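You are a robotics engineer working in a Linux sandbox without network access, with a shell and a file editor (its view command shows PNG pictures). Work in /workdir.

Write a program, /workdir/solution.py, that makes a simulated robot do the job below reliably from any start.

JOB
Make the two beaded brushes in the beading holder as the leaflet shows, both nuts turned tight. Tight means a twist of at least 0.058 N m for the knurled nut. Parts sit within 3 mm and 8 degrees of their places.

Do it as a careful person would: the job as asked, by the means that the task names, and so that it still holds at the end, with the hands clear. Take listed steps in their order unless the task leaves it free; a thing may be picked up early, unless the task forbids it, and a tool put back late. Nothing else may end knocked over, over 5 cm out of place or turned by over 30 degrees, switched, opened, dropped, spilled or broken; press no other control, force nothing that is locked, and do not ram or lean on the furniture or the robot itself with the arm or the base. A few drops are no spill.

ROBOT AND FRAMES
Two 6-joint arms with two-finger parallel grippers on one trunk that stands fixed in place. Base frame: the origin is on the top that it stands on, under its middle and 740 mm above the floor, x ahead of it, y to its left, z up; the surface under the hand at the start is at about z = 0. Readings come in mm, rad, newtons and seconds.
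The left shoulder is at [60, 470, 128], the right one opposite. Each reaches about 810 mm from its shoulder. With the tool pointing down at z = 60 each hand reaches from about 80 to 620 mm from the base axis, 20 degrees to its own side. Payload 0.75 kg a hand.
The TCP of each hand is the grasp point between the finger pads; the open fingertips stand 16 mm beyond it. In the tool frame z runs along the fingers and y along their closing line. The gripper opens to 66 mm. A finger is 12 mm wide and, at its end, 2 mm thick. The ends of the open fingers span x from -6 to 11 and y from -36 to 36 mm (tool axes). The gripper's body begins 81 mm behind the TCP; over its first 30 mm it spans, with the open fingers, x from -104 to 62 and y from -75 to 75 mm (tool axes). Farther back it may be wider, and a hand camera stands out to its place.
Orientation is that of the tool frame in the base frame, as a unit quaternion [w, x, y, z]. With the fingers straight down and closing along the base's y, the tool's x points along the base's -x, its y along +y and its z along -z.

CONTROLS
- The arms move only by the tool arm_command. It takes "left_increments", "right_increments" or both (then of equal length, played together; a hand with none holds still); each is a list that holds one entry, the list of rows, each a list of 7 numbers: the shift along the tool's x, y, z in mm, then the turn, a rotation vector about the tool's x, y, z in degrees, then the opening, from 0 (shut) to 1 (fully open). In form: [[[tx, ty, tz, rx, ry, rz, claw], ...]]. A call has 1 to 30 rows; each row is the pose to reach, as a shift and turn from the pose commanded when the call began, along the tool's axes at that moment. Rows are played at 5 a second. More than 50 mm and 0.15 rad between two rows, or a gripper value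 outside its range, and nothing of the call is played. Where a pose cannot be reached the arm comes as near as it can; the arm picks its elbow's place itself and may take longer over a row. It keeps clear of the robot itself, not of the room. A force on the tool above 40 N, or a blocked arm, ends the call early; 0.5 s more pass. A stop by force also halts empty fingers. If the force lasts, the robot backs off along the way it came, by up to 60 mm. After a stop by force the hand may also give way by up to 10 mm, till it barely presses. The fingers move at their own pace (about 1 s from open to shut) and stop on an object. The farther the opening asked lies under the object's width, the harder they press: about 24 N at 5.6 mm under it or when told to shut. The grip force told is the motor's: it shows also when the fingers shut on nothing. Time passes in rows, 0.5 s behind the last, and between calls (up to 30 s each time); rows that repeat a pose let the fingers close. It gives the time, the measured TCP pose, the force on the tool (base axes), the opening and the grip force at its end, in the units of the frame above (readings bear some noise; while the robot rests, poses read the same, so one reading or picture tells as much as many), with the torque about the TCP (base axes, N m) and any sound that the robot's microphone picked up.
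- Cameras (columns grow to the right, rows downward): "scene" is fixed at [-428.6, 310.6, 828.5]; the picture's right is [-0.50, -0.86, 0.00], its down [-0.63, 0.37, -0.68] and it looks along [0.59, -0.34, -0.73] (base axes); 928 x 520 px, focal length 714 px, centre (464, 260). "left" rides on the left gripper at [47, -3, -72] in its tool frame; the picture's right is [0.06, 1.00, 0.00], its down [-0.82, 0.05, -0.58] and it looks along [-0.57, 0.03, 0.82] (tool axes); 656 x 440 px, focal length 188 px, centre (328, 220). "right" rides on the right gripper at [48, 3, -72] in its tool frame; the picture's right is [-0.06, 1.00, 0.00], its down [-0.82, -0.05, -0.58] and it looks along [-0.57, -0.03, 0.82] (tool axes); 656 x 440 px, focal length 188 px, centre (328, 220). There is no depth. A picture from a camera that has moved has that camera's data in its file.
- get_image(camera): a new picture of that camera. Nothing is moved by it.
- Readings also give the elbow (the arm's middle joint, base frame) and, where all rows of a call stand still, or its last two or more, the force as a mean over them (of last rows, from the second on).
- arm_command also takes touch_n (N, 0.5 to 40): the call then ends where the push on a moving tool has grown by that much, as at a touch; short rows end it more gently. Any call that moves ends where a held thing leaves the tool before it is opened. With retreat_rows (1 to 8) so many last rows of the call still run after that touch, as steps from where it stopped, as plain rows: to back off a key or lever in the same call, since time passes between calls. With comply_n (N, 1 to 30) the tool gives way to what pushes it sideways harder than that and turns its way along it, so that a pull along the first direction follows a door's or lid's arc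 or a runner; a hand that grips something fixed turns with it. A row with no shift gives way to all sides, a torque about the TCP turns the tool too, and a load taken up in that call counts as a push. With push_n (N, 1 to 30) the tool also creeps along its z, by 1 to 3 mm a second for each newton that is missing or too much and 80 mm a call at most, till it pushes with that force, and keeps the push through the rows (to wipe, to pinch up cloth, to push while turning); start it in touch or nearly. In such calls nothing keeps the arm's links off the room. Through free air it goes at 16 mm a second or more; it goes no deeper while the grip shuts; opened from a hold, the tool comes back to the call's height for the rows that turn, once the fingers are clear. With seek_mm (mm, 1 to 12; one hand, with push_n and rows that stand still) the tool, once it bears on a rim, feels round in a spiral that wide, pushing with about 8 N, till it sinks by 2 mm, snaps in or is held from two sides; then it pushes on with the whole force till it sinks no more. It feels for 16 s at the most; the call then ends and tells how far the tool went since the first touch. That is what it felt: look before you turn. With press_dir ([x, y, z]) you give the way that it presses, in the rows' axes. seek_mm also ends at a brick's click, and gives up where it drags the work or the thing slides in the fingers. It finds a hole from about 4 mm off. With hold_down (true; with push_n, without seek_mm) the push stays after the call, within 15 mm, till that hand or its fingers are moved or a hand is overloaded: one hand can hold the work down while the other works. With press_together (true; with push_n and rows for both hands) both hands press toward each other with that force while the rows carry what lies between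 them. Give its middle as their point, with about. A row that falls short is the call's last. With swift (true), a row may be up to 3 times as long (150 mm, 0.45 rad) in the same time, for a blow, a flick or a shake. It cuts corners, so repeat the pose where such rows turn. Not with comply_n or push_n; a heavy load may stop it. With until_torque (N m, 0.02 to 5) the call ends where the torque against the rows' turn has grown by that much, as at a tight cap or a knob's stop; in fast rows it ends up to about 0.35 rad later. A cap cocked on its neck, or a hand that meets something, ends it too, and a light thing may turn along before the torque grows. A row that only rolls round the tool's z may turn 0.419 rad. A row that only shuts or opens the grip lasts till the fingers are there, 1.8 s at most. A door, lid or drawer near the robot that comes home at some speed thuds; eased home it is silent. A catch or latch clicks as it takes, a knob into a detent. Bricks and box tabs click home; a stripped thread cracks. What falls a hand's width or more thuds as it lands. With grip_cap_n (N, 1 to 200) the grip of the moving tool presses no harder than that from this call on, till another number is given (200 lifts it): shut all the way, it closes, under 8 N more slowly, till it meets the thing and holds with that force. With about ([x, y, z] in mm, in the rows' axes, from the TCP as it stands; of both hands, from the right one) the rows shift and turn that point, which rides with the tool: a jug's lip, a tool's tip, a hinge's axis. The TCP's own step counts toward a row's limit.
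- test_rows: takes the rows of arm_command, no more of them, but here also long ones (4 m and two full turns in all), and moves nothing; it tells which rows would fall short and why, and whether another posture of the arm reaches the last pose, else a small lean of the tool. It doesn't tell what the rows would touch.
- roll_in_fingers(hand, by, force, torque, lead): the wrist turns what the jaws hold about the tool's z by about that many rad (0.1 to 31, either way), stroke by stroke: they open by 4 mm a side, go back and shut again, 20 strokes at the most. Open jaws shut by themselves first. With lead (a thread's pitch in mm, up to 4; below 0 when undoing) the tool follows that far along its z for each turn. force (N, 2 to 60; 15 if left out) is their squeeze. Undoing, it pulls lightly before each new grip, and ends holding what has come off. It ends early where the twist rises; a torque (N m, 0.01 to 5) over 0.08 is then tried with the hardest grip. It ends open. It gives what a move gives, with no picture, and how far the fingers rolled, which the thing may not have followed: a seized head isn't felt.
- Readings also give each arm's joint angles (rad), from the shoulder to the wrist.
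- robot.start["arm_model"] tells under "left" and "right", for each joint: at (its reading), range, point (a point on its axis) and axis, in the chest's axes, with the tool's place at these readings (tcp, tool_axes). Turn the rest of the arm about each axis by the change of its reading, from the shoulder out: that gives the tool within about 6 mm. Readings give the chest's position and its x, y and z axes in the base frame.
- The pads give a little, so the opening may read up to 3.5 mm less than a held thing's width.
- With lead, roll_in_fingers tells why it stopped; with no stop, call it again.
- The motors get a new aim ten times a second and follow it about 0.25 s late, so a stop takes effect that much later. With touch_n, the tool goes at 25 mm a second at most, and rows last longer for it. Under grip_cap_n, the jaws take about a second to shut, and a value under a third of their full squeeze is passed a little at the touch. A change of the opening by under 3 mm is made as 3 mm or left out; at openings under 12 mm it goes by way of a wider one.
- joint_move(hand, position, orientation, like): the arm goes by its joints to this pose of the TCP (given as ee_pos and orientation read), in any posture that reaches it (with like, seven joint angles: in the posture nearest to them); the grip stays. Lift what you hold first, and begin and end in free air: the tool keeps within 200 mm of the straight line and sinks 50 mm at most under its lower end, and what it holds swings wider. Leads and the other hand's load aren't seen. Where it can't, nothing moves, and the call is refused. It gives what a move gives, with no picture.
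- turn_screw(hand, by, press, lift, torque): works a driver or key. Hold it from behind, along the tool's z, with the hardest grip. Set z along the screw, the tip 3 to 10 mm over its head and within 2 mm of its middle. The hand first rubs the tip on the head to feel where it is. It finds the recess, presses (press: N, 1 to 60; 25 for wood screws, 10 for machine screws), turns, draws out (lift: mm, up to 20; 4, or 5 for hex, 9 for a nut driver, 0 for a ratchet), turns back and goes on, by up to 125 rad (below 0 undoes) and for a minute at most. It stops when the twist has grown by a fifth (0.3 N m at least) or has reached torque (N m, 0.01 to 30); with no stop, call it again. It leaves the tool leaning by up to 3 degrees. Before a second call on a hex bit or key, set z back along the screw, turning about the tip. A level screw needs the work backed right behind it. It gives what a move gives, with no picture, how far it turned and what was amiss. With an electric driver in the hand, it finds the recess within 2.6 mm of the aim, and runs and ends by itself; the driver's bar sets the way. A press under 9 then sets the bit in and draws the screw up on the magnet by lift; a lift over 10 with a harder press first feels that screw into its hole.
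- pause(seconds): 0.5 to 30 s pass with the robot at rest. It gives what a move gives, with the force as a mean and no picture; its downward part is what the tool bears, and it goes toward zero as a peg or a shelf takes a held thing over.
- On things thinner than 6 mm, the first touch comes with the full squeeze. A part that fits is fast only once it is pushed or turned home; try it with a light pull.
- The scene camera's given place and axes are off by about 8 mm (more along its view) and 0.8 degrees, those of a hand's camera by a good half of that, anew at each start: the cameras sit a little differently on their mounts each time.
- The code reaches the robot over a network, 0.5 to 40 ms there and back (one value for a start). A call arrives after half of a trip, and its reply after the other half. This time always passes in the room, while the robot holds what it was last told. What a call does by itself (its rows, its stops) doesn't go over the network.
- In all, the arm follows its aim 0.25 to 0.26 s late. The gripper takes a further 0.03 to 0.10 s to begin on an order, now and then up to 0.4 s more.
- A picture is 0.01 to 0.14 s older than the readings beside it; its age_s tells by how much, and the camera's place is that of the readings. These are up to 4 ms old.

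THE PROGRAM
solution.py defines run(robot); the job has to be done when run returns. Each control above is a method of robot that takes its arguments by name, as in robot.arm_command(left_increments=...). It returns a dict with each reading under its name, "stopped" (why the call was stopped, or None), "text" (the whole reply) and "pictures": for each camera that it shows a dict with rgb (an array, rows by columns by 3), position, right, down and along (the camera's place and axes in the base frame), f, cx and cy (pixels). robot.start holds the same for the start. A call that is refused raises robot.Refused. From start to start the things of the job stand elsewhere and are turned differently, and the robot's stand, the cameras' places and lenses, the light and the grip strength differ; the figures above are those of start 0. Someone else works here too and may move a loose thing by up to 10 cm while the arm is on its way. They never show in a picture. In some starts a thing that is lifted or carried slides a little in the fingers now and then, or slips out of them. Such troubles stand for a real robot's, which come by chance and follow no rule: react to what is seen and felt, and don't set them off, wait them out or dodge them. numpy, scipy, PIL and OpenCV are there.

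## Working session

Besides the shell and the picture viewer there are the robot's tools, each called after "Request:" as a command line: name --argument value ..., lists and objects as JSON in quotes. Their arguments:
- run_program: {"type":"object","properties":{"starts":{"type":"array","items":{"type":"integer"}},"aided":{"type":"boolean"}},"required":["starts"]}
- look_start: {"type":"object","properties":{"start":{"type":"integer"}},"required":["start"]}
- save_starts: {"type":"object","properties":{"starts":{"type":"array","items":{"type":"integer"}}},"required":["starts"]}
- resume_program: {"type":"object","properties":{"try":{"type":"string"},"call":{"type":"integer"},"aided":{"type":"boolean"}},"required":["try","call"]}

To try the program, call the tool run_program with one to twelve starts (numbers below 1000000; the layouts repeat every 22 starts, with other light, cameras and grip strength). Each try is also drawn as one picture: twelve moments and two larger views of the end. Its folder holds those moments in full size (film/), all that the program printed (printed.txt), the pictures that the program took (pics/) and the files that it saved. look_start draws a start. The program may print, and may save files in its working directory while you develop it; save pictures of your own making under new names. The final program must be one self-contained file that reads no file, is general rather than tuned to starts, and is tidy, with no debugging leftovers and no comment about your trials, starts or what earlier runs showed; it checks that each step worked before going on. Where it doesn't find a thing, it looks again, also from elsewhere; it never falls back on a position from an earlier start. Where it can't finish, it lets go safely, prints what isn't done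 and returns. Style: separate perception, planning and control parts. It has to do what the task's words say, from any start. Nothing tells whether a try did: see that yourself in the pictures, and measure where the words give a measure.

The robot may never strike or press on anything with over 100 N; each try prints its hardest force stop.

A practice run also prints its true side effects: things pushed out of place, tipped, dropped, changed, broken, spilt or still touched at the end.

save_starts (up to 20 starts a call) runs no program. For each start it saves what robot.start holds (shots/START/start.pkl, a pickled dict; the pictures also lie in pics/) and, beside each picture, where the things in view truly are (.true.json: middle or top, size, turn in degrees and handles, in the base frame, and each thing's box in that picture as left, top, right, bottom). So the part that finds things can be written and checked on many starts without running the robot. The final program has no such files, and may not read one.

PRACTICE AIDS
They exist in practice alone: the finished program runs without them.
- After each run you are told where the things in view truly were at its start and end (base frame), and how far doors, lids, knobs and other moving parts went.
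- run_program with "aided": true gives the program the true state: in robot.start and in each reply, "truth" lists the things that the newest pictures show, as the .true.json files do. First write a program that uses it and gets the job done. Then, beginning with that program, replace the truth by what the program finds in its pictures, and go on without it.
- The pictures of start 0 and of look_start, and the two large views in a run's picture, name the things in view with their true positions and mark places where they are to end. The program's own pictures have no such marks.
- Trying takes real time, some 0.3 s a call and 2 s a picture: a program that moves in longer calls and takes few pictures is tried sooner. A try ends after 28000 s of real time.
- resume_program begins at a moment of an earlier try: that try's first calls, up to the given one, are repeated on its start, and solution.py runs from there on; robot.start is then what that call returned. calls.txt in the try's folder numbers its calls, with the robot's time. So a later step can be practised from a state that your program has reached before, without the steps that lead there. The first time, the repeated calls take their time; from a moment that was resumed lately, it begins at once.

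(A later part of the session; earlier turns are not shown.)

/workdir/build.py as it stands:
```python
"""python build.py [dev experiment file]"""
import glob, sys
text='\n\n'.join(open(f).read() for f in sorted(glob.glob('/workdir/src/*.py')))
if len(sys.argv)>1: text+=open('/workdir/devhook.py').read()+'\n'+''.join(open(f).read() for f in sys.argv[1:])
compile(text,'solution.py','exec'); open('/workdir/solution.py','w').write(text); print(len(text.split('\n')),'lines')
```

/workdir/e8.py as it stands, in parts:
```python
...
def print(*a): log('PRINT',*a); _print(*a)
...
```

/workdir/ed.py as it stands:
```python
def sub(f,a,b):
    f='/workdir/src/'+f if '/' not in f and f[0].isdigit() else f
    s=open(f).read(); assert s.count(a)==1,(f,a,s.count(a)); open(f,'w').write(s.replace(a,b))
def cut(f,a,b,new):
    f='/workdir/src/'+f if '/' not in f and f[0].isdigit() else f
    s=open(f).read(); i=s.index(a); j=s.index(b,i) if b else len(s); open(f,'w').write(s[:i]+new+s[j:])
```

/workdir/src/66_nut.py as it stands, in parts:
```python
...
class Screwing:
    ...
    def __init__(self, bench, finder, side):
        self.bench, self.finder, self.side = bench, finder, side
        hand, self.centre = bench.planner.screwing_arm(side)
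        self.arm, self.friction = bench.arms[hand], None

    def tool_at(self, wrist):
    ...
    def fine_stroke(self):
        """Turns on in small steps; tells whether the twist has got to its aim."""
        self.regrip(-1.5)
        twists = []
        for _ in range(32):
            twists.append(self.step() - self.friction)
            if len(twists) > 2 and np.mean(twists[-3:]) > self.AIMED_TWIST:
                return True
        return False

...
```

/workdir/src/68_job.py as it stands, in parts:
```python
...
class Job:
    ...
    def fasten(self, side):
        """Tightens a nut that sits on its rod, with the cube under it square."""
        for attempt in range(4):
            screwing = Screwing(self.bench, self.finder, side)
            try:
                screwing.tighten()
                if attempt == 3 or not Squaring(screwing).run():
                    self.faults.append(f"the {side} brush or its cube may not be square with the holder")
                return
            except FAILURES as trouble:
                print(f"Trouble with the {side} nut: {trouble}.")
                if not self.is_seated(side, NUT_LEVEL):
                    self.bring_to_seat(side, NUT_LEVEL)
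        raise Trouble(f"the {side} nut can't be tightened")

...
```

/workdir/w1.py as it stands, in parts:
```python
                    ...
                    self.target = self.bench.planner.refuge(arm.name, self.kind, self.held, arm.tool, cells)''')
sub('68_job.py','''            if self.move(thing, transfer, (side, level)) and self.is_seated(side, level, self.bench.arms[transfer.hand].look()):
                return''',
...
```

Request:
run_program --starts '[166,167,168,169,170,171,172,173,174,175,176,177]' --aided false

```text
start 166: the program ran to its end; ended at 840 s after 547 calls; force stops 0; side effects: none; picture: runs/039_start166/film.png
truly, at the start (base frame, mm): pink blush brush middle [172.0, -247.0, 26.0], turned -90.0 degrees; pink round bead middle [243.0, -60.0, 9.0], turned -63.0 degrees; gold disc bead middle [285.0, 380.0, 5.0], turned -151.0 degrees; white cube bead middle [24.0, 212.0, 8.0], turned -102.0 degrees; purple barrel bead middle [210.0, 131.0, 18.0], turned 71.0 degrees; brown contour brush middle [172.0, -323.0, 26.0], turned -90.0 degrees; teal cube bead middle [264.0, 262.0, 8.0], turned -143.0 degrees; yellow barrel bead middle [143.0, 127.0, 18.0], turned -7.0 degrees; silver disc bead middle [248.0, 30.0, 5.0], turned -124.0 degrees; blue round bead middle [333.0, 348.0, 9.0], turned 179.0 degrees; knurled nut middle [-18.0, -192.0, 9.0], turned 90.0 degrees; knurled nut middle [262.0, -127.0, 9.0], turned -24.0 degrees; red round bead middle [136.0, 225.0, 17.0], turned -90.0 degrees; green cube bead middle [194.0, 171.0, 16.0], turned -90.0 degrees; notebook middle [625.0, -620.0, 7.0], turned -95.0 degrees; leaflet middle [439.0, 64.0, 133.0], turned -83.0 degrees
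truly, at the end (base frame, mm): pink blush brush middle [165.0, -8.0, 76.0], turned 90.0 degrees; pink round bead middle [166.0, -8.0, 81.0], turned -51.0 degrees; gold disc bead middle [165.0, -7.0, 95.0], turned 149.0 degrees; white cube bead middle [166.0, -8.0, 108.0], turned -90.0 degrees; purple barrel bead middle [166.0, -8.0, 126.0], turned 54.0 degrees; brown contour brush middle [165.0, -91.0, 76.0], turned -88.0 degrees; teal cube bead middle [165.0, -91.0, 80.0], turned 93.0 degrees; yellow barrel bead middle [165.0, -91.0, 98.0], turned -17.0 degrees; silver disc bead middle [165.0, -91.0, 113.0], turned -107.0 degrees; blue round bead middle [165.0, -91.0, 127.0], turned 147.0 degrees; knurled nut middle [165.0, -91.0, 144.0], turned 48.0 degrees; knurled nut middle [165.0, -8.0, 144.0], turned -130.0 degrees; red round bead middle [136.0, 225.0, 17.0], turned -90.0 degrees; green cube bead middle [194.0, 171.0, 16.0], turned -90.0 degrees; notebook middle [625.0, -620.0, 7.0], turned -95.0 degrees; leaflet middle [439.0, 64.0, 133.0], turned -83.0 degrees
Both brushes are made.

start 167: the program ran to its end; ended at 1040 s after 650 calls; force stops 0; side effects: none; picture: runs/039_start167/film.png
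truly, at the start (base frame, mm): pink blush brush middle [172.0, -147.0, 26.0], turned -90.0 degrees; pink round bead middle [35.0, 176.0, 9.0], turned -66.0 degrees; gold disc bead middle [225.0, 160.0, 5.0], turned -165.0 degrees; white cube bead middle [233.0, -18.0, 8.0], turned -3.0 degrees; purple barrel bead middle [240.0, 306.0, 10.0], turned 75.0 degrees; brown contour brush middle [172.0, -223.0, 26.0], turned -90.0 degrees; teal cube bead middle [398.0, 448.0, 8.0], turned 26.0 degrees; yellow barrel bead middle [67.0, 297.0, 10.0], turned 75.0 degrees; silver disc bead middle [153.0, 383.0, 13.0], turned -157.0 degrees; blue round bead middle [281.0, 414.0, 9.0], turned 148.0 degrees; knurled nut middle [24.0, -334.0, 9.0], turned 99.0 degrees; knurled nut middle [208.0, -398.0, 9.0], turned -108.0 degrees; notebook middle [625.0, -520.0, 7.0], turned -95.0 degrees; green cube bead middle [194.0, 271.0, 16.0], turned -90.0 degrees; red round bead middle [136.0, 325.0, 17.0], turned -90.0 degrees; leaflet middle [416.0, -58.0, 133.0], turned -74.0 degrees
truly, at the end (base frame, mm): pink blush brush middle [165.0, 92.0, 76.0], turned 88.0 degrees; pink round bead middle [165.0, 92.0, 81.0], turned -61.0 degrees; gold disc bead middle [165.0, 92.0, 95.0], turned 174.0 degrees; white cube bead middle [165.0, 92.0, 108.0], turned 1.0 degrees; purple barrel bead middle [165.0, 92.0, 126.0], turned 43.0 degrees; brown contour brush middle [165.0, 9.0, 76.0], turned 92.0 degrees; teal cube bead middle [165.0, 9.0, 80.0], turned -90.0 degrees; yellow barrel bead middle [165.0, 9.0, 98.0], turned 97.0 degrees; silver disc bead middle [165.0, 9.0, 113.0], turned -123.0 degrees; blue round bead middle [165.0, 9.0, 127.0], turned 88.0 degrees; knurled nut middle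 [165.0, 92.0, 144.0], turned -148.0 degrees; knurled nut middle [165.0, 9.0, 144.0], turned 57.0 degrees; red round bead middle [136.0, 325.0, 17.0], turned -90.0 degrees; green cube bead middle [194.0, 271.0, 16.0], turned -90.0 degrees; notebook middle [625.0, -520.0, 7.0], turned -95.0 degrees; leaflet middle [416.0, -58.0, 133.0], turned -74.0 degrees
Trouble with the knurled nut: the way down isn't free.
Trouble with the knurled nut: the way down isn't free.
Both brushes are made.

start 168: the program ran to its end; ended at 993 s after 650 calls; force stops 0; side effects: none; picture: runs/039_start168/film.png
truly, at the start (base frame, mm): pink blush brush middle [128.0, 147.0, 26.0], turned 90.0 degrees; pink round bead middle [327.0, -393.0, 9.0], turned 120.0 degrees; gold disc bead middle [42.0, -73.0, 5.0], turned -105.0 degrees; white cube bead middle [3.0, -193.0, 8.0], turned -47.0 degrees; purple barrel bead middle [338.0, -252.0, 10.0], turned 93.0 degrees; brown contour brush middle [128.0, 223.0, 26.0], turned 90.0 degrees; teal cube bead middle [264.0, -166.0, 8.0], turned -6.0 degrees; silver disc bead middle [285.0, 18.0, 5.0], turned -94.0 degrees; blue round bead middle [43.0, -234.0, 9.0], turned 66.0 degrees; knurled nut middle [129.0, 357.0, 9.0], turned 163.0 degrees; knurled nut middle [11.0, 156.0, 9.0], turned 114.0 degrees; red round bead middle [164.0, -325.0, 17.0], turned 90.0 degrees; green cube bead middle [106.0, -271.0, 16.0], turned 90.0 degrees
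truly, at the end (base frame, mm): pink blush brush middle [136.0, -91.0, 76.0], turned 88.0 degrees; pink round bead middle [136.0, -91.0, 81.0], turned 170.0 degrees; gold disc bead middle [135.0, -91.0, 95.0], turned -118.0 degrees; white cube bead middle [135.0, -91.0, 108.0], turned -87.0 degrees; purple barrel bead middle [135.0, -92.0, 126.0], turned 132.0 degrees; brown contour brush middle [135.0, -7.0, 76.0], turned 91.0 degrees; teal cube bead middle [136.0, -7.0, 80.0], turned -1.0 degrees; yellow barrel bead middle [135.0, -7.0, 98.0], turned -37.0 degrees; silver disc bead middle [135.0, -7.0, 113.0], turned -79.0 degrees; blue round bead middle [135.0, -7.0, 127.0], turned 52.0 degrees; knurled nut middle [135.0, -7.0, 144.0], turned 154.0 degrees; knurled nut middle [136.0, -91.0, 144.0], turned -118.0 degrees; red round bead middle [164.0, -325.0, 17.0], turned 90.0 degrees; green cube bead middle [106.0, -271.0, 16.0], turned 90.0 degrees
Both brushes are made.

start 169: the program ran to its end; ended at 858 s after 548 calls; force stops 0; side effects: none; picture: runs/039_start169/film.png
truly, at the start (base frame, mm): pink blush brush middle [172.0, -247.0, 26.0], turned -90.0 degrees; pink round bead middle [144.0, 309.0, 17.0], turned 123.0 degrees; gold disc bead middle [34.0, 169.0, 5.0], turned 98.0 degrees; white cube bead middle [391.0, 173.0, 8.0], turned 64.0 degrees; purple barrel bead middle [259.0, -41.0, 10.0], turned 120.0 degrees; brown contour brush middle [172.0, -323.0, 26.0], turned -90.0 degrees; teal cube bead middle [323.0, 284.0, 8.0], turned -20.0 degrees; yellow barrel bead middle [68.0, 311.0, 10.0], turned 134.0 degrees; silver disc bead middle [317.0, 412.0, 5.0], turned 139.0 degrees; blue round bead middle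 [227.0, 50.0, 9.0], turned 117.0 degrees; knurled nut middle [-28.0, -343.0, 9.0], turned -128.0 degrees; knurled nut middle [245.0, -167.0, 9.0], turned -35.0 degrees; leaflet middle [450.0, -108.0, 133.0], turned -99.0 degrees; green cube bead middle [194.0, 171.0, 16.0], turned -90.0 degrees; red round bead middle [136.0, 225.0, 17.0], turned -90.0 degrees
truly, at the end (base frame, mm): pink blush brush middle [165.0, -9.0, 76.0], turned 91.0 degrees; gold disc bead middle [164.0, -9.0, 95.0], turned 115.0 degrees; white cube bead middle [164.0, -9.0, 108.0], turned 0.0 degrees; purple barrel bead middle [164.0, -9.0, 126.0], turned 139.0 degrees; brown contour brush middle [165.0, -92.0, 76.0], turned -90.0 degrees; teal cube bead middle [165.0, -92.0, 80.0], turned 2.0 degrees; silver disc bead middle [165.0, -91.0, 113.0], turned 36.0 degrees; blue round bead middle [165.0, -91.0, 127.0], turned 121.0 degrees; knurled nut middle [165.0, -92.0, 144.0], turned 2.0 degrees; knurled nut middle [165.0, -9.0, 144.0], turned -134.0 degrees; red round bead middle [136.0, 225.0, 17.0], turned -90.0 degrees; green cube bead middle [194.0, 171.0, 16.0], turned -90.0 degrees; leaflet middle [450.0, -108.0, 133.0], turned -99.0 degrees; notebook middle [625.0, -620.0, 7.0], turned -95.0 degrees
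Trouble with the knurled nut: the knurled nut isn't where it was.
Trouble with the knurled nut: out of reach.
Both brushes are made.

start 170: the program ran to its end; ended at 805 s after 505 calls; force stops 0; side effects: none; picture: runs/039_start170/film.png
truly, at the start (base frame, mm): pink blush brush middle [172.0, -247.0, 26.0], turned -90.0 degrees; pink round bead middle [163.0, 122.0, 17.0], turned 1.0 degrees; gold disc bead middle [47.0, 173.0, 5.0], turned 56.0 degrees; white cube bead middle [152.0, 281.0, 16.0], turned 28.0 degrees; purple barrel bead middle [21.0, 76.0, 10.0], turned -106.0 degrees; brown contour brush middle [172.0, -323.0, 26.0], turned -90.0 degrees; teal cube bead middle [22.0, 228.0, 8.0], turned 71.0 degrees; yellow barrel bead middle [71.0, -73.0, 10.0], turned 10.0 degrees; silver disc bead middle [243.0, -163.0, 5.0], turned 21.0 degrees; blue round bead middle [317.0, 129.0, 9.0], turned 111.0 degrees; knurled nut middle [320.0, -74.0, 9.0], turned -35.0 degrees; knurled nut middle [256.0, -95.0, 9.0], turned 58.0 degrees; leaflet middle [484.0, -9.0, 133.0], turned -88.0 degrees; green cube bead middle [194.0, 171.0, 16.0], turned -90.0 degrees; red round bead middle [136.0, 225.0, 17.0], turned -90.0 degrees; magnifying glass middle [665.0, 500.0, 9.0], turned -70.0 degrees
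truly, at the end (base frame, mm): pink blush brush middle [165.0, -7.0, 76.0], turned 91.0 degrees; pink round bead middle [166.0, -7.0, 81.0], turned 0.0 degrees; gold disc bead middle [166.0, -7.0, 95.0], turned 72.0 degrees; white cube bead middle [165.0, -7.0, 108.0], turned 1.0 degrees; purple barrel bead middle [165.0, -8.0, 126.0], turned -90.0 degrees; brown contour brush middle [165.0, -91.0, 76.0], turned -88.0 degrees; teal cube bead middle [165.0, -91.0, 80.0], turned -179.0 degrees; yellow barrel bead middle [165.0, -91.0, 98.0], turned -20.0 degrees; silver disc bead middle [165.0, -92.0, 113.0], turned 37.0 degrees; blue round bead middle [165.0, -92.0, 127.0], turned 83.0 degrees; knurled nut middle [165.0, -7.0, 144.0], turned -122.0 degrees; knurled nut middle [165.0, -91.0, 144.0], turned -134.0 degrees; red round bead middle [136.0, 225.0, 17.0], turned -90.0 degrees; green cube bead middle [194.0, 171.0, 16.0], turned -90.0 degrees; notebook middle [625.0, -620.0, 7.0], turned -95.0 degrees
Both brushes are made.

start 171: the program ran to its end; ended at 921 s after 608 calls; force stops 0; side effects: none; picture: runs/039_start171/film.png
truly, at the start (base frame, mm): pink blush brush middle [172.0, -197.0, 26.0], turned -90.0 degrees; pink round bead middle [25.0, 335.0, 9.0], turned 148.0 degrees; gold disc bead middle [356.0, 384.0, 5.0], turned -70.0 degrees; white cube bead middle [229.0, 21.0, 8.0], turned 153.0 degrees; purple barrel bead middle [178.0, 168.0, 18.0], turned 90.0 degrees; brown contour brush middle [172.0, -273.0, 26.0], turned -90.0 degrees; teal cube bead middle [57.0, 272.0, 8.0], turned -2.0 degrees; yellow barrel bead middle [336.0, 199.0, 10.0], turned -84.0 degrees; silver disc bead middle [378.0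, 198.0, 5.0], turned 176.0 degrees; blue round bead middle [179.0, 342.0, 17.0], turned -12.0 degrees; knurled nut middle [150.0, -354.0, 9.0], turned 61.0 degrees; knurled nut middle [55.0, -181.0, 9.0], turned -82.0 degrees; notebook middle [625.0, -570.0, 7.0], turned -95.0 degrees; green cube bead middle [194.0, 221.0, 16.0], turned -90.0 degrees; red round bead middle [136.0, 275.0, 17.0], turned -90.0 degrees; leaflet middle [470.0, -73.0, 133.0], turned -97.0 degrees
truly, at the end (base frame, mm): pink blush brush middle [165.0, 42.0, 76.0], turned 90.0 degrees; gold disc bead middle [164.0, 41.0, 95.0], turned -130.0 degrees; white cube bead middle [164.0, 42.0, 108.0], turned -179.0 degrees; purple barrel bead middle [164.0, 42.0, 126.0], turned 82.0 degrees; brown contour brush middle [166.0, -41.0, 76.0], turned 90.0 degrees; teal cube bead middle [166.0, -42.0, 80.0], turned -2.0 degrees; silver disc bead middle [165.0, -41.0, 113.0], turned 130.0 degrees; blue round bead middle [165.0, -41.0, 127.0], turned 65.0 degrees; knurled nut middle [166.0, -41.0, 144.0], turned -132.0 degrees; knurled nut middle [165.0, 42.0, 144.0], turned 24.0 degrees; red round bead middle [136.0, 275.0, 17.0], turned -90.0 degrees; green cube bead middle [194.0, 221.0, 16.0], turned -90.0 degrees; notebook middle [625.0, -570.0, 7.0], turned -95.0 degrees; leaflet middle [470.0, -73.0, 133.0], turned -97.0 degrees
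Trouble with the knurled nut: the way down isn't free.
Both brushes are made.

start 172: the program ran to its end; ended at 860 s after 550 calls; force stops 0; side effects: none; picture: runs/039_start172/film.png
truly, at the start (base frame, mm): pink blush brush middle [172.0, -147.0, 26.0], turned -90.0 degrees; pink round bead middle [231.0, 42.0, 9.0], turned 163.0 degrees; gold disc bead middle [332.0, 335.0, 5.0], turned 80.0 degrees; white cube bead middle [97.0, -21.0, 8.0], turned -37.0 degrees; purple barrel bead middle [6.0, 318.0, 10.0], turned -55.0 degrees; brown contour brush middle [172.0, -223.0, 26.0], turned -90.0 degrees; teal cube bead middle [291.0, 486.0, 8.0], turned 155.0 degrees; yellow barrel bead middle [-1.0, 242.0, 10.0], turned -30.0 degrees; silver disc bead middle [40.0, 104.0, 5.0], turned -42.0 degrees; blue round bead middle [159.0, 378.0, 17.0], turned -70.0 degrees; knurled nut middle [22.0, -78.0, 9.0], turned -10.0 degrees; knurled nut middle [243.0, -7.0, 9.0], turned -50.0 degrees; notebook middle [625.0, -520.0, 7.0], turned -95.0 degrees; green cube bead middle [194.0, 271.0, 16.0], turned -90.0 degrees; red round bead middle [136.0, 325.0, 17.0], turned -90.0 degrees; leaflet middle [458.0, -56.0, 133.0], turned -82.0 degrees
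truly, at the end (base frame, mm): pink blush brush middle [164.0, 91.0, 76.0], turned 92.0 degrees; pink round bead middle [165.0, 91.0, 81.0], turned 153.0 degrees; gold disc bead middle [164.0, 91.0, 95.0], turned 35.0 degrees; white cube bead middle [164.0, 91.0, 108.0], turned -3.0 degrees; purple barrel bead middle [164.0, 91.0, 126.0], turned -38.0 degrees; brown contour brush middle [165.0, 8.0, 76.0], turned 92.0 degrees; teal cube bead middle [165.0, 7.0, 80.0], turned 86.0 degrees; silver disc bead middle [166.0, 8.0, 113.0], turned -20.0 degrees; blue round bead middle [165.0, 8.0, 127.0], turned -100.0 degrees; knurled nut middle [165.0, 8.0, 144.0], turned -139.0 degrees; knurled nut middle [164.0, 91.0, 144.0], turned -10.0 degrees; red round bead middle [136.0, 325.0, 17.0], turned -90.0 degrees; green cube bead middle [194.0, 271.0, 16.0], turned -90.0 degrees; notebook middle [625.0, -520.0, 7.0], turned -95.0 degrees
Both brushes are made.

start 173: the program ran to its end; ended at 855 s after 537 calls; force stops 0; side effects: none; picture: runs/039_start173/film.png
truly, at the start (base frame, mm): pink blush brush middle [172.0, -147.0, 26.0], turned -90.0 degrees; pink round bead middle [260.0, 111.0, 9.0], turned 175.0 degrees; gold disc bead middle [279.0, 338.0, 5.0], turned 26.0 degrees; white cube bead middle [272.0, 56.0, 8.0], turned 32.0 degrees; purple barrel bead middle [259.0, 215.0, 10.0], turned 28.0 degrees; brown contour brush middle [172.0, -223.0, 26.0], turned -90.0 degrees; teal cube bead middle [47.0, 276.0, 8.0], turned 66.0 degrees; yellow barrel bead middle [126.0, 263.0, 18.0], turned 27.0 degrees; silver disc bead middle [327.0, 194.0, 5.0], turned 2.0 degrees; blue round bead middle [313.0, 258.0, 9.0], turned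 -39.0 degrees; knurled nut middle [-7.0, -283.0, 9.0], turned 77.0 degrees; knurled nut middle [42.0, -254.0, 9.0], turned 177.0 degrees; notebook middle [625.0, -520.0, 7.0], turned -95.0 degrees; green cube bead middle [194.0, 271.0, 16.0], turned -90.0 degrees; red round bead middle [136.0, 325.0, 17.0], turned -90.0 degrees; leaflet middle [416.0, -61.0, 133.0], turned -88.0 degrees
truly, at the end (base frame, mm): pink blush brush middle [166.0, 93.0, 76.0], turned -90.0 degrees; pink round bead middle [166.0, 93.0, 81.0], turned 161.0 degrees; gold disc bead middle [166.0, 93.0, 95.0], turned -20.0 degrees; white cube bead middle [166.0, 93.0, 108.0], turned 1.0 degrees; purple barrel bead middle [166.0, 93.0, 126.0], turned 13.0 degrees; brown contour brush middle [165.0, 8.0, 76.0], turned 90.0 degrees; teal cube bead middle [165.0, 8.0, 80.0], turned 91.0 degrees; yellow barrel bead middle [165.0, 8.0, 98.0], turned 24.0 degrees; silver disc bead middle [165.0, 8.0, 113.0], turned -29.0 degrees; blue round bead middle [165.0, 8.0, 127.0], turned -72.0 degrees; knurled nut middle [166.0, 93.0, 144.0], turned 165.0 degrees; knurled nut middle [165.0, 8.0, 144.0], turned -93.0 degrees; red round bead middle [136.0, 325.0, 17.0], turned -90.0 degrees; notebook middle [625.0, -520.0, 7.0], turned -95.0 degrees; leaflet middle [416.0, -61.0, 133.0], turned -88.0 degrees
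Both brushes are made.

start 174: the program ran to its end; ended at 877 s after 573 calls; force stops 0; side effects: none; picture: runs/039_start174/film.png
truly, at the start (base frame, mm): pink blush brush middle [172.0, -247.0, 26.0], turned -90.0 degrees; pink round bead middle [268.0, -43.0, 9.0], turned 79.0 degrees; gold disc bead middle [286.0, 413.0, 5.0], turned -115.0 degrees; white cube bead middle [87.0, -24.0, 8.0], turned -177.0 degrees; purple barrel bead middle [142.0, 104.0, 18.0], turned 151.0 degrees; brown contour brush middle [172.0, -323.0, 26.0], turned -90.0 degrees; teal cube bead middle [232.0, 386.0, 8.0], turned -65.0 degrees; yellow barrel bead middle [274.0, 328.0, 10.0], turned 21.0 degrees; silver disc bead middle [315.0, 27.0, 5.0], turned 128.0 degrees; blue round bead middle [253.0, 274.0, 9.0], turned -25.0 degrees; knurled nut middle [304.0, -252.0, 9.0], turned 22.0 degrees; knurled nut middle [306.0, -120.0, 9.0], turned 103.0 degrees; green cube bead middle [194.0, 171.0, 16.0], turned -90.0 degrees; notebook middle [625.0, -620.0, 7.0], turned -95.0 degrees; red round bead middle [136.0, 225.0, 17.0], turned -90.0 degrees; leaflet middle [489.0, -45.0, 133.0], turned -82.0 degrees
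truly, at the end (base frame, mm): pink blush brush middle [165.0, -8.0, 76.0], turned 91.0 degrees; pink round bead middle [165.0, -8.0, 81.0], turned 96.0 degrees; gold disc bead middle [165.0, -8.0, 95.0], turned -176.0 degrees; white cube bead middle [165.0, -8.0, 108.0], turned 91.0 degrees; purple barrel bead middle [164.0, -8.0, 126.0], turned 156.0 degrees; brown contour brush middle [165.0, -91.0, 76.0], turned -89.0 degrees; teal cube bead middle [165.0, -91.0, 80.0], turned 92.0 degrees; silver disc bead middle [165.0, -91.0, 113.0], turned 148.0 degrees; blue round bead middle [166.0, -92.0, 127.0], turned -79.0 degrees; knurled nut middle [165.0, -8.0, 144.0], turned 50.0 degrees; knurled nut middle [165.0, -91.0, 144.0], turned -94.0 degrees; red round bead middle [136.0, 225.0, 17.0], turned -90.0 degrees; green cube bead middle [194.0, 171.0, 16.0], turned -90.0 degrees; notebook middle [625.0, -620.0, 7.0], turned -95.0 degrees
Trouble with the white cube bead: the white cube bead isn't where it was.
Both brushes are made.

start 175: the program ran to its end; ended at 1151 s after 689 calls; force stops 0; side effects: none; picture: runs/039_start175/film.png
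truly, at the start (base frame, mm): pink blush brush middle [122.0, -247.0, 26.0], turned -90.0 degrees; pink round bead middle [179.0, -53.0, 9.0], turned 3.0 degrees; gold disc bead middle [244.0, -94.0, 5.0], turned -157.0 degrees; white cube bead middle [196.0, 138.0, 8.0], turned -92.0 degrees; purple barrel bead middle [69.0, 47.0, 10.0], turned 71.0 degrees; brown contour brush middle [122.0, -323.0, 26.0], turned -90.0 degrees; teal cube bead middle [143.0, 72.0, 8.0], turned -31.0 degrees; yellow barrel bead middle [176.0, -170.0, 10.0], turned -78.0 degrees; blue round bead middle [195.0, 36.0, 9.0], turned 179.0 degrees; knurled nut middle [196.0, -397.0, 9.0], turned 21.0 degrees; knurled nut middle [202.0, -124.0, 9.0], turned -105.0 degrees; leaflet middle [433.0, -25.0, 133.0], turned -101.0 degrees; green cube bead middle [144.0, 171.0, 16.0], turned -90.0 degrees; red round bead middle [86.0, 225.0, 17.0], turned -90.0 degrees
truly, at the end (base frame, mm): pink blush brush middle [115.0, -8.0, 76.0], turned 90.0 degrees; pink round bead middle [115.0, -8.0, 81.0], turned 16.0 degrees; gold disc bead middle [115.0, -8.0, 95.0], turned -144.0 degrees; white cube bead middle [115.0, -7.0, 108.0], turned 91.0 degrees; purple barrel bead middle [115.0, -8.0, 126.0], turned 86.0 degrees; brown contour brush middle [115.0, -92.0, 76.0], turned 90.0 degrees; teal cube bead middle [116.0, -92.0, 80.0], turned 91.0 degrees; yellow barrel bead middle [116.0, -92.0, 98.0], turned -63.0 degrees; silver disc bead middle [116.0, -92.0, 113.0], turned -84.0 degrees; blue round bead middle [116.0, -92.0, 127.0], turned -179.0 degrees; knurled nut middle [115.0, -92.0, 144.0], turned 133.0 degrees; knurled nut middle [115.0, -8.0, 144.0], turned 103.0 degrees; red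 round bead middle [86.0, 225.0, 17.0], turned -90.0 degrees; green cube bead middle [144.0, 171.0, 16.0], turned -90.0 degrees; notebook middle [575.0, -620.0, 7.0], turned -95.0 degrees
Trouble with the knurled nut: the way down isn't free.
Trouble with the knurled nut: the way down isn't free.
Both brushes are made.

start 176: the program ran to its end; ended at 853 s after 536 calls; force stops 0; side effects: none; picture: runs/039_start176/film.png
truly, at the start (base frame, mm): pink blush brush middle [172.0, -247.0, 26.0], turned -90.0 degrees; pink round bead middle [213.0, -39.0, 9.0], turned -92.0 degrees; gold disc bead middle [253.0, 192.0, 5.0], turned 103.0 degrees; white cube bead middle [64.0, -141.0, 8.0], turned 88.0 degrees; purple barrel bead middle [367.0, 172.0, 10.0], turned -59.0 degrees; brown contour brush middle [172.0, -323.0, 26.0], turned -90.0 degrees; teal cube bead middle [298.0, 176.0, 8.0], turned 51.0 degrees; yellow barrel bead middle [59.0, -75.0, 10.0], turned 78.0 degrees; blue round bead middle [288.0, 313.0, 9.0], turned -13.0 degrees; knurled nut middle [318.0, -396.0, 9.0], turned 157.0 degrees; knurled nut middle [233.0, -132.0, 9.0], turned 160.0 degrees; leaflet middle [402.0, -133.0, 133.0], turned -77.0 degrees; green cube bead middle [194.0, 171.0, 16.0], turned -90.0 degrees
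truly, at the end (base frame, mm): pink blush brush middle [165.0, -7.0, 76.0], turned -90.0 degrees; pink round bead middle [165.0, -7.0, 81.0], turned -85.0 degrees; gold disc bead middle [166.0, -7.0, 95.0], turned 70.0 degrees; white cube bead middle [166.0, -7.0, 108.0], turned 91.0 degrees; purple barrel bead middle [166.0, -7.0, 126.0], turned -89.0 degrees; brown contour brush middle [165.0, -92.0, 76.0], turned -90.0 degrees; teal cube bead middle [165.0, -91.0, 80.0], turned 91.0 degrees; silver disc bead middle [165.0, -91.0, 113.0], turned 52.0 degrees; blue round bead middle [165.0, -91.0, 127.0], turned -83.0 degrees; knurled nut middle [165.0, -7.0, 144.0], turned 90.0 degrees; knurled nut middle [165.0, -92.0, 144.0], turned -3.0 degrees; red round bead middle [136.0, 225.0, 17.0], turned -90.0 degrees; green cube bead middle [194.0, 171.0, 16.0], turned -90.0 degrees; leaflet middle [402.0, -133.0, 133.0], turned -77.0 degrees
Both brushes are made.

start 177: the program ran to its end; ended at 848 s after 537 calls; force stops 0; side effects: none; picture: runs/039_start177/film.png
truly, at the start (base frame, mm): pink blush brush middle [172.0, -147.0, 26.0], turned -90.0 degrees; pink round bead middle [175.0, 233.0, 17.0], turned -97.0 degrees; gold disc bead middle [265.0, 196.0, 5.0], turned -107.0 degrees; white cube bead middle [269.0, -4.0, 8.0], turned -121.0 degrees; purple barrel bead middle [70.0, 77.0, 10.0], turned -168.0 degrees; brown contour brush middle [172.0, -223.0, 26.0], turned -90.0 degrees; teal cube bead middle [219.0, 532.0, 8.0], turned 111.0 degrees; yellow barrel bead middle [391.0, 358.0, 10.0], turned 19.0 degrees; silver disc bead middle [256.0, 333.0, 5.0], turned -38.0 degrees; blue round bead middle [174.0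, 310.0, 17.0], turned -180.0 degrees; knurled nut middle [114.0, -296.0, 9.0], turned 174.0 degrees; knurled nut middle [233.0, -315.0, 9.0], turned 74.0 degrees; notebook middle [625.0, -520.0, 7.0], turned -95.0 degrees; red round bead middle [136.0, 325.0, 17.0], turned -90.0 degrees; green cube bead middle [194.0, 271.0, 16.0], turned -90.0 degrees; magnifying glass middle [665.0, 600.0, 9.0], turned -70.0 degrees
truly, at the end (base frame, mm): pink blush brush middle [165.0, 92.0, 76.0], turned 89.0 degrees; pink round bead middle [165.0, 92.0, 81.0], turned -102.0 degrees; gold disc bead middle [165.0, 92.0, 95.0], turned -135.0 degrees; white cube bead middle [165.0, 92.0, 108.0], turned -89.0 degrees; purple barrel bead middle [165.0, 92.0, 126.0], turned -158.0 degrees; brown contour brush middle [165.0, 9.0, 76.0], turned 91.0 degrees; teal cube bead middle [165.0, 9.0, 80.0], turned -2.0 degrees; yellow barrel bead middle [165.0, 9.0, 98.0], turned -63.0 degrees; silver disc bead middle [166.0, 9.0, 113.0], turned -78.0 degrees; blue round bead middle [166.0, 9.0, 127.0], turned 148.0 degrees; knurled nut middle [165.0, 92.0, 144.0], turned -66.0 degrees; knurled nut middle [165.0, 9.0, 144.0], turned 117.0 degrees; red round bead middle [136.0, 325.0, 17.0], turned -90.0 degrees; green cube bead middle [194.0, 271.0, 16.0], turned -90.0 degrees; notebook middle [625.0, -520.0, 7.0], turned -95.0 degrees; leaflet middle [459.0, 71.0, 133.0], turned -83.0 degrees
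Both brushes are made.
```

View /workdir/runs/039_start169/film.png

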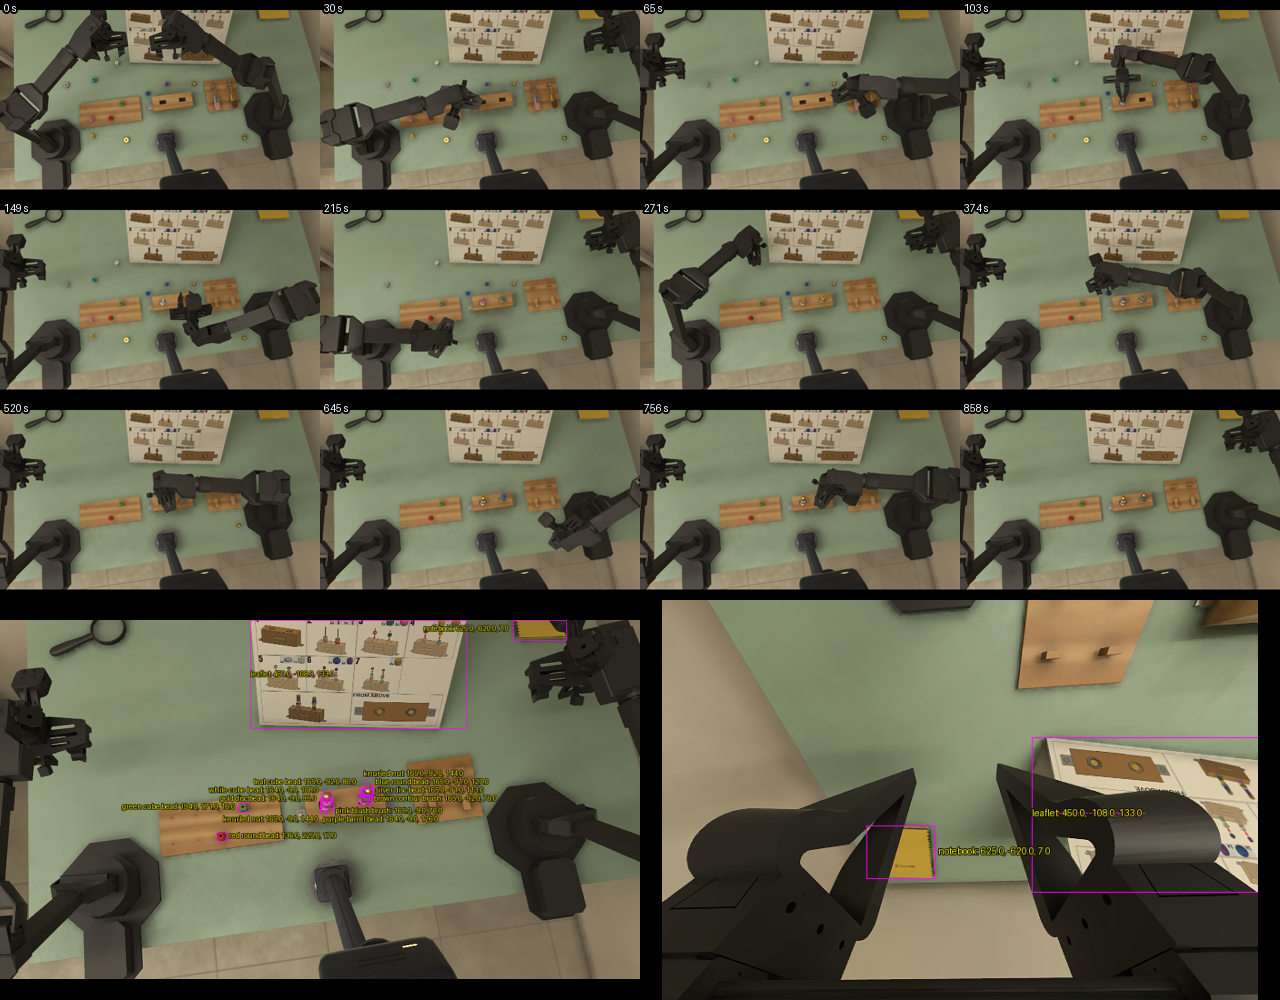

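```bash
cd /workdir; ls runs/039_start169 runs/039_start169/film; ls runs/039_start169/pics | tail -8; tail -12 runs/039_start169/calls.txt | cut -c1-250
```

```text
runs/039_start169:
calls.txt
film
film.png
pics
printed.txt
solution.py

runs/039_start169/film:
00_0s.png
01_30s.png
02_65s.png
03_103s.png
04_149s.png
05_215s.png
06_271s.png
07_374s.png
08_520s.png
09_645s.png
10_756s.png
11_858s.png
594_right.json
594_right.png
597_right.json
597_right.png
599_right.json
599_right.png
601_right.json
601_right.png
537 834.3 s get_image
538 835.7 s arm_command
539 840.6 s arm_command
540 840.6 s get_image
541 845.7 s arm_command
542 848.8 s arm_command
543 848.8 s get_image
544 852.3 s arm_command
545 852.3 s get_image
546 853.8 s arm_command
547 853.8 s get_image
548 857.8 s arm_command
```

```bash
cd /workdir && cat > fin.py <<'EOF'
import sys,glob,json,cv2,numpy as np
run=sys.argv[1]
rows=[]
for d in sorted(glob.glob(f'runs/{run}_start*')):
    s=int(d.split('start')[1]); l=s%22
    c=np.array([165,-50.])
    if l==17: c[1]+=50
    if l in (1,2,13,18,19): c[1]+=100
    if l==21: c[0]=115
    if l==14: c[0]=135
    fs=sorted(glob.glob(d+'/pics/*.json'),key=lambda f:int(f.split('/')[-1].split('_')[0]))
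    fs=[f for f in fs if 'scene' not in f][-14:]
    tiles=[]
    for dy in (42,-42):
        p=np.array([c[0],c[1]+dy,110.]); best=None
        for k,f in enumerate(fs):
            j=json.load(open(f)); v=p-np.array(j['position']); z=v@j['along']
            if z<30: continue
            u=np.array([v@j['right'],v@j['down']])/z*j['f']+(j['cx'],j['cy'])
            sl=np.degrees(np.arccos(-v[2]/np.linalg.norm(v)))
            sc=abs(sl-55)+0.3*np.linalg.norm(v)+0.1*np.linalg.norm(u-(328,170))-k*1.0
            if best is None or sc<best[0]: best=(sc,f,u,z)
        im=cv2.imread(best[1].replace('.json','.png')); h=int(62*188/best[3])
        t=cv2.getRectSubPix(im,(2*h,2*h),tuple(map(float,best[2]))); t=cv2.resize(t,(220,220),interpolation=cv2.INTER_CUBIC)
        cv2.putText(t,str(s),(3,16),0,0.55,(0,255,255),2); tiles.append(t)
    rows.append(np.hstack(tiles))
while len(rows)%3: rows.append(rows[0]*0)
cv2.imwrite(f'v/fin{run}.png',np.vstack([np.hstack(rows[i:i+3]) for i in range(0,len(rows),3)]))
EOF
python fin.py 039
```

```text
(no output)
```

View /workdir/v/fin039.png

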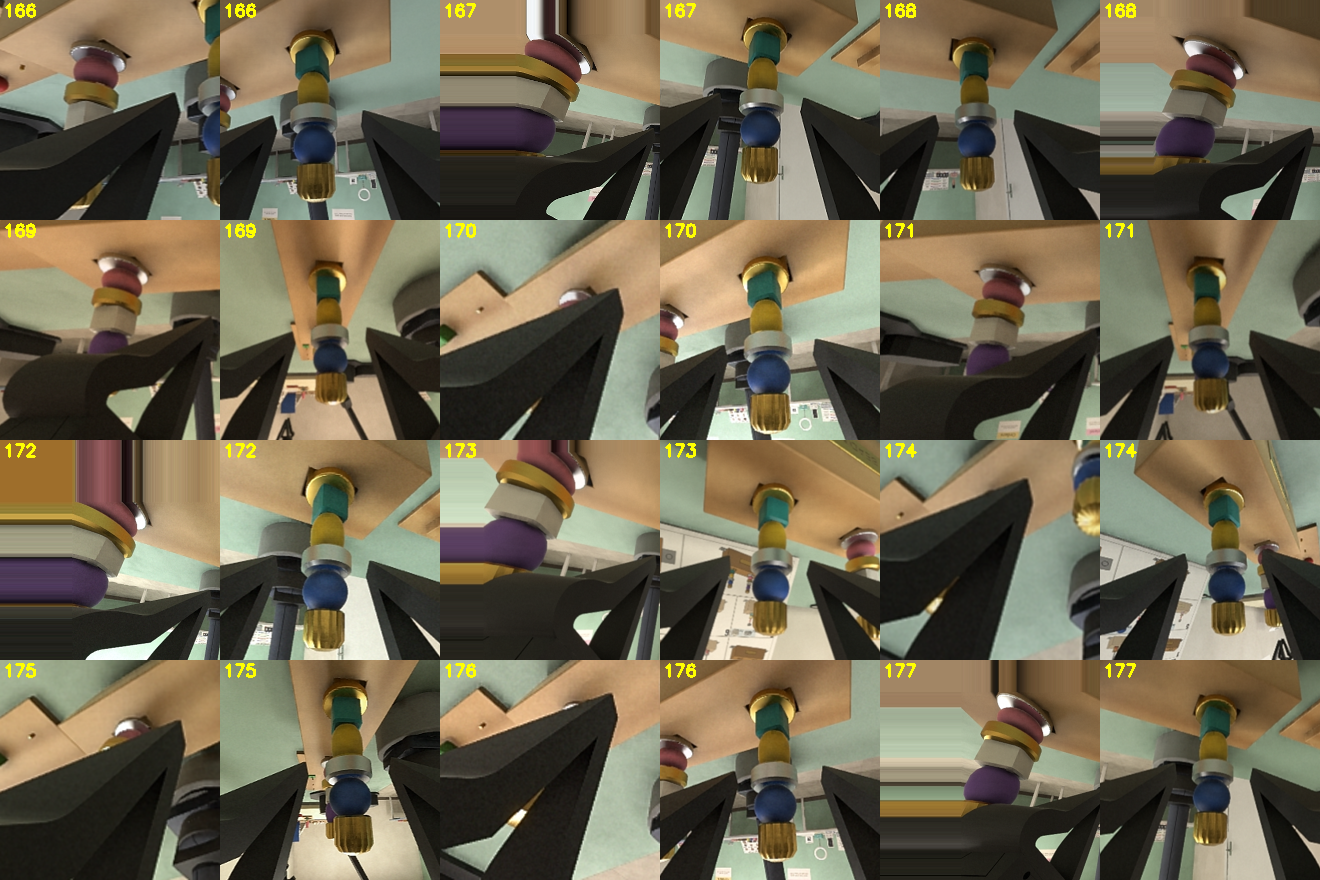

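```bash
cd /workdir && cp -r src old/src_ctx10b && cp solution.py old/solution_ctx10b.py && cat > w2.py <<'EOF'
from ed import sub
sub('66_nut.py','''        self.arm, self.friction = bench.arms[hand], None
''','''        self.arm, self.friction, self.twist = bench.arms[hand], None, 0.0
''')
sub('66_nut.py','''            if len(twists) > 2 and np.mean(twists[-3:]) > self.AIMED_TWIST:
''','''            self.twist = np.mean(twists[-3:])
            if len(twists) > 2 and self.twist > self.AIMED_TWIST:
''')
sub('68_job.py','''                    self.faults.append(f"the {side} brush or its cube may not be square with the holder")
''','''                    self.faults.append(f"the {side} brush or its cube may not be square with the holder")
                print(f"The {side} nut is tightened to {screwing.twist:.2f} N m.")
''')
EOF
python w2.py && python build.py && diff old/solution_ctx10b.py solution.py; rm -rf runs/038_start*/pics
```

```text
3080 lines
2792c2792
<         self.arm, self.friction = bench.arms[hand], None
---
>         self.arm, self.friction, self.twist = bench.arms[hand], None, 0.0
2853c2853,2854
<             if len(twists) > 2 and np.mean(twists[-3:]) > self.AIMED_TWIST:
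---
>             self.twist = np.mean(twists[-3:])
>             if len(twists) > 2 and self.twist > self.AIMED_TWIST:
3048a3050
>                 print(f"The {side} nut is tightened to {screwing.twist:.2f} N m.")
```

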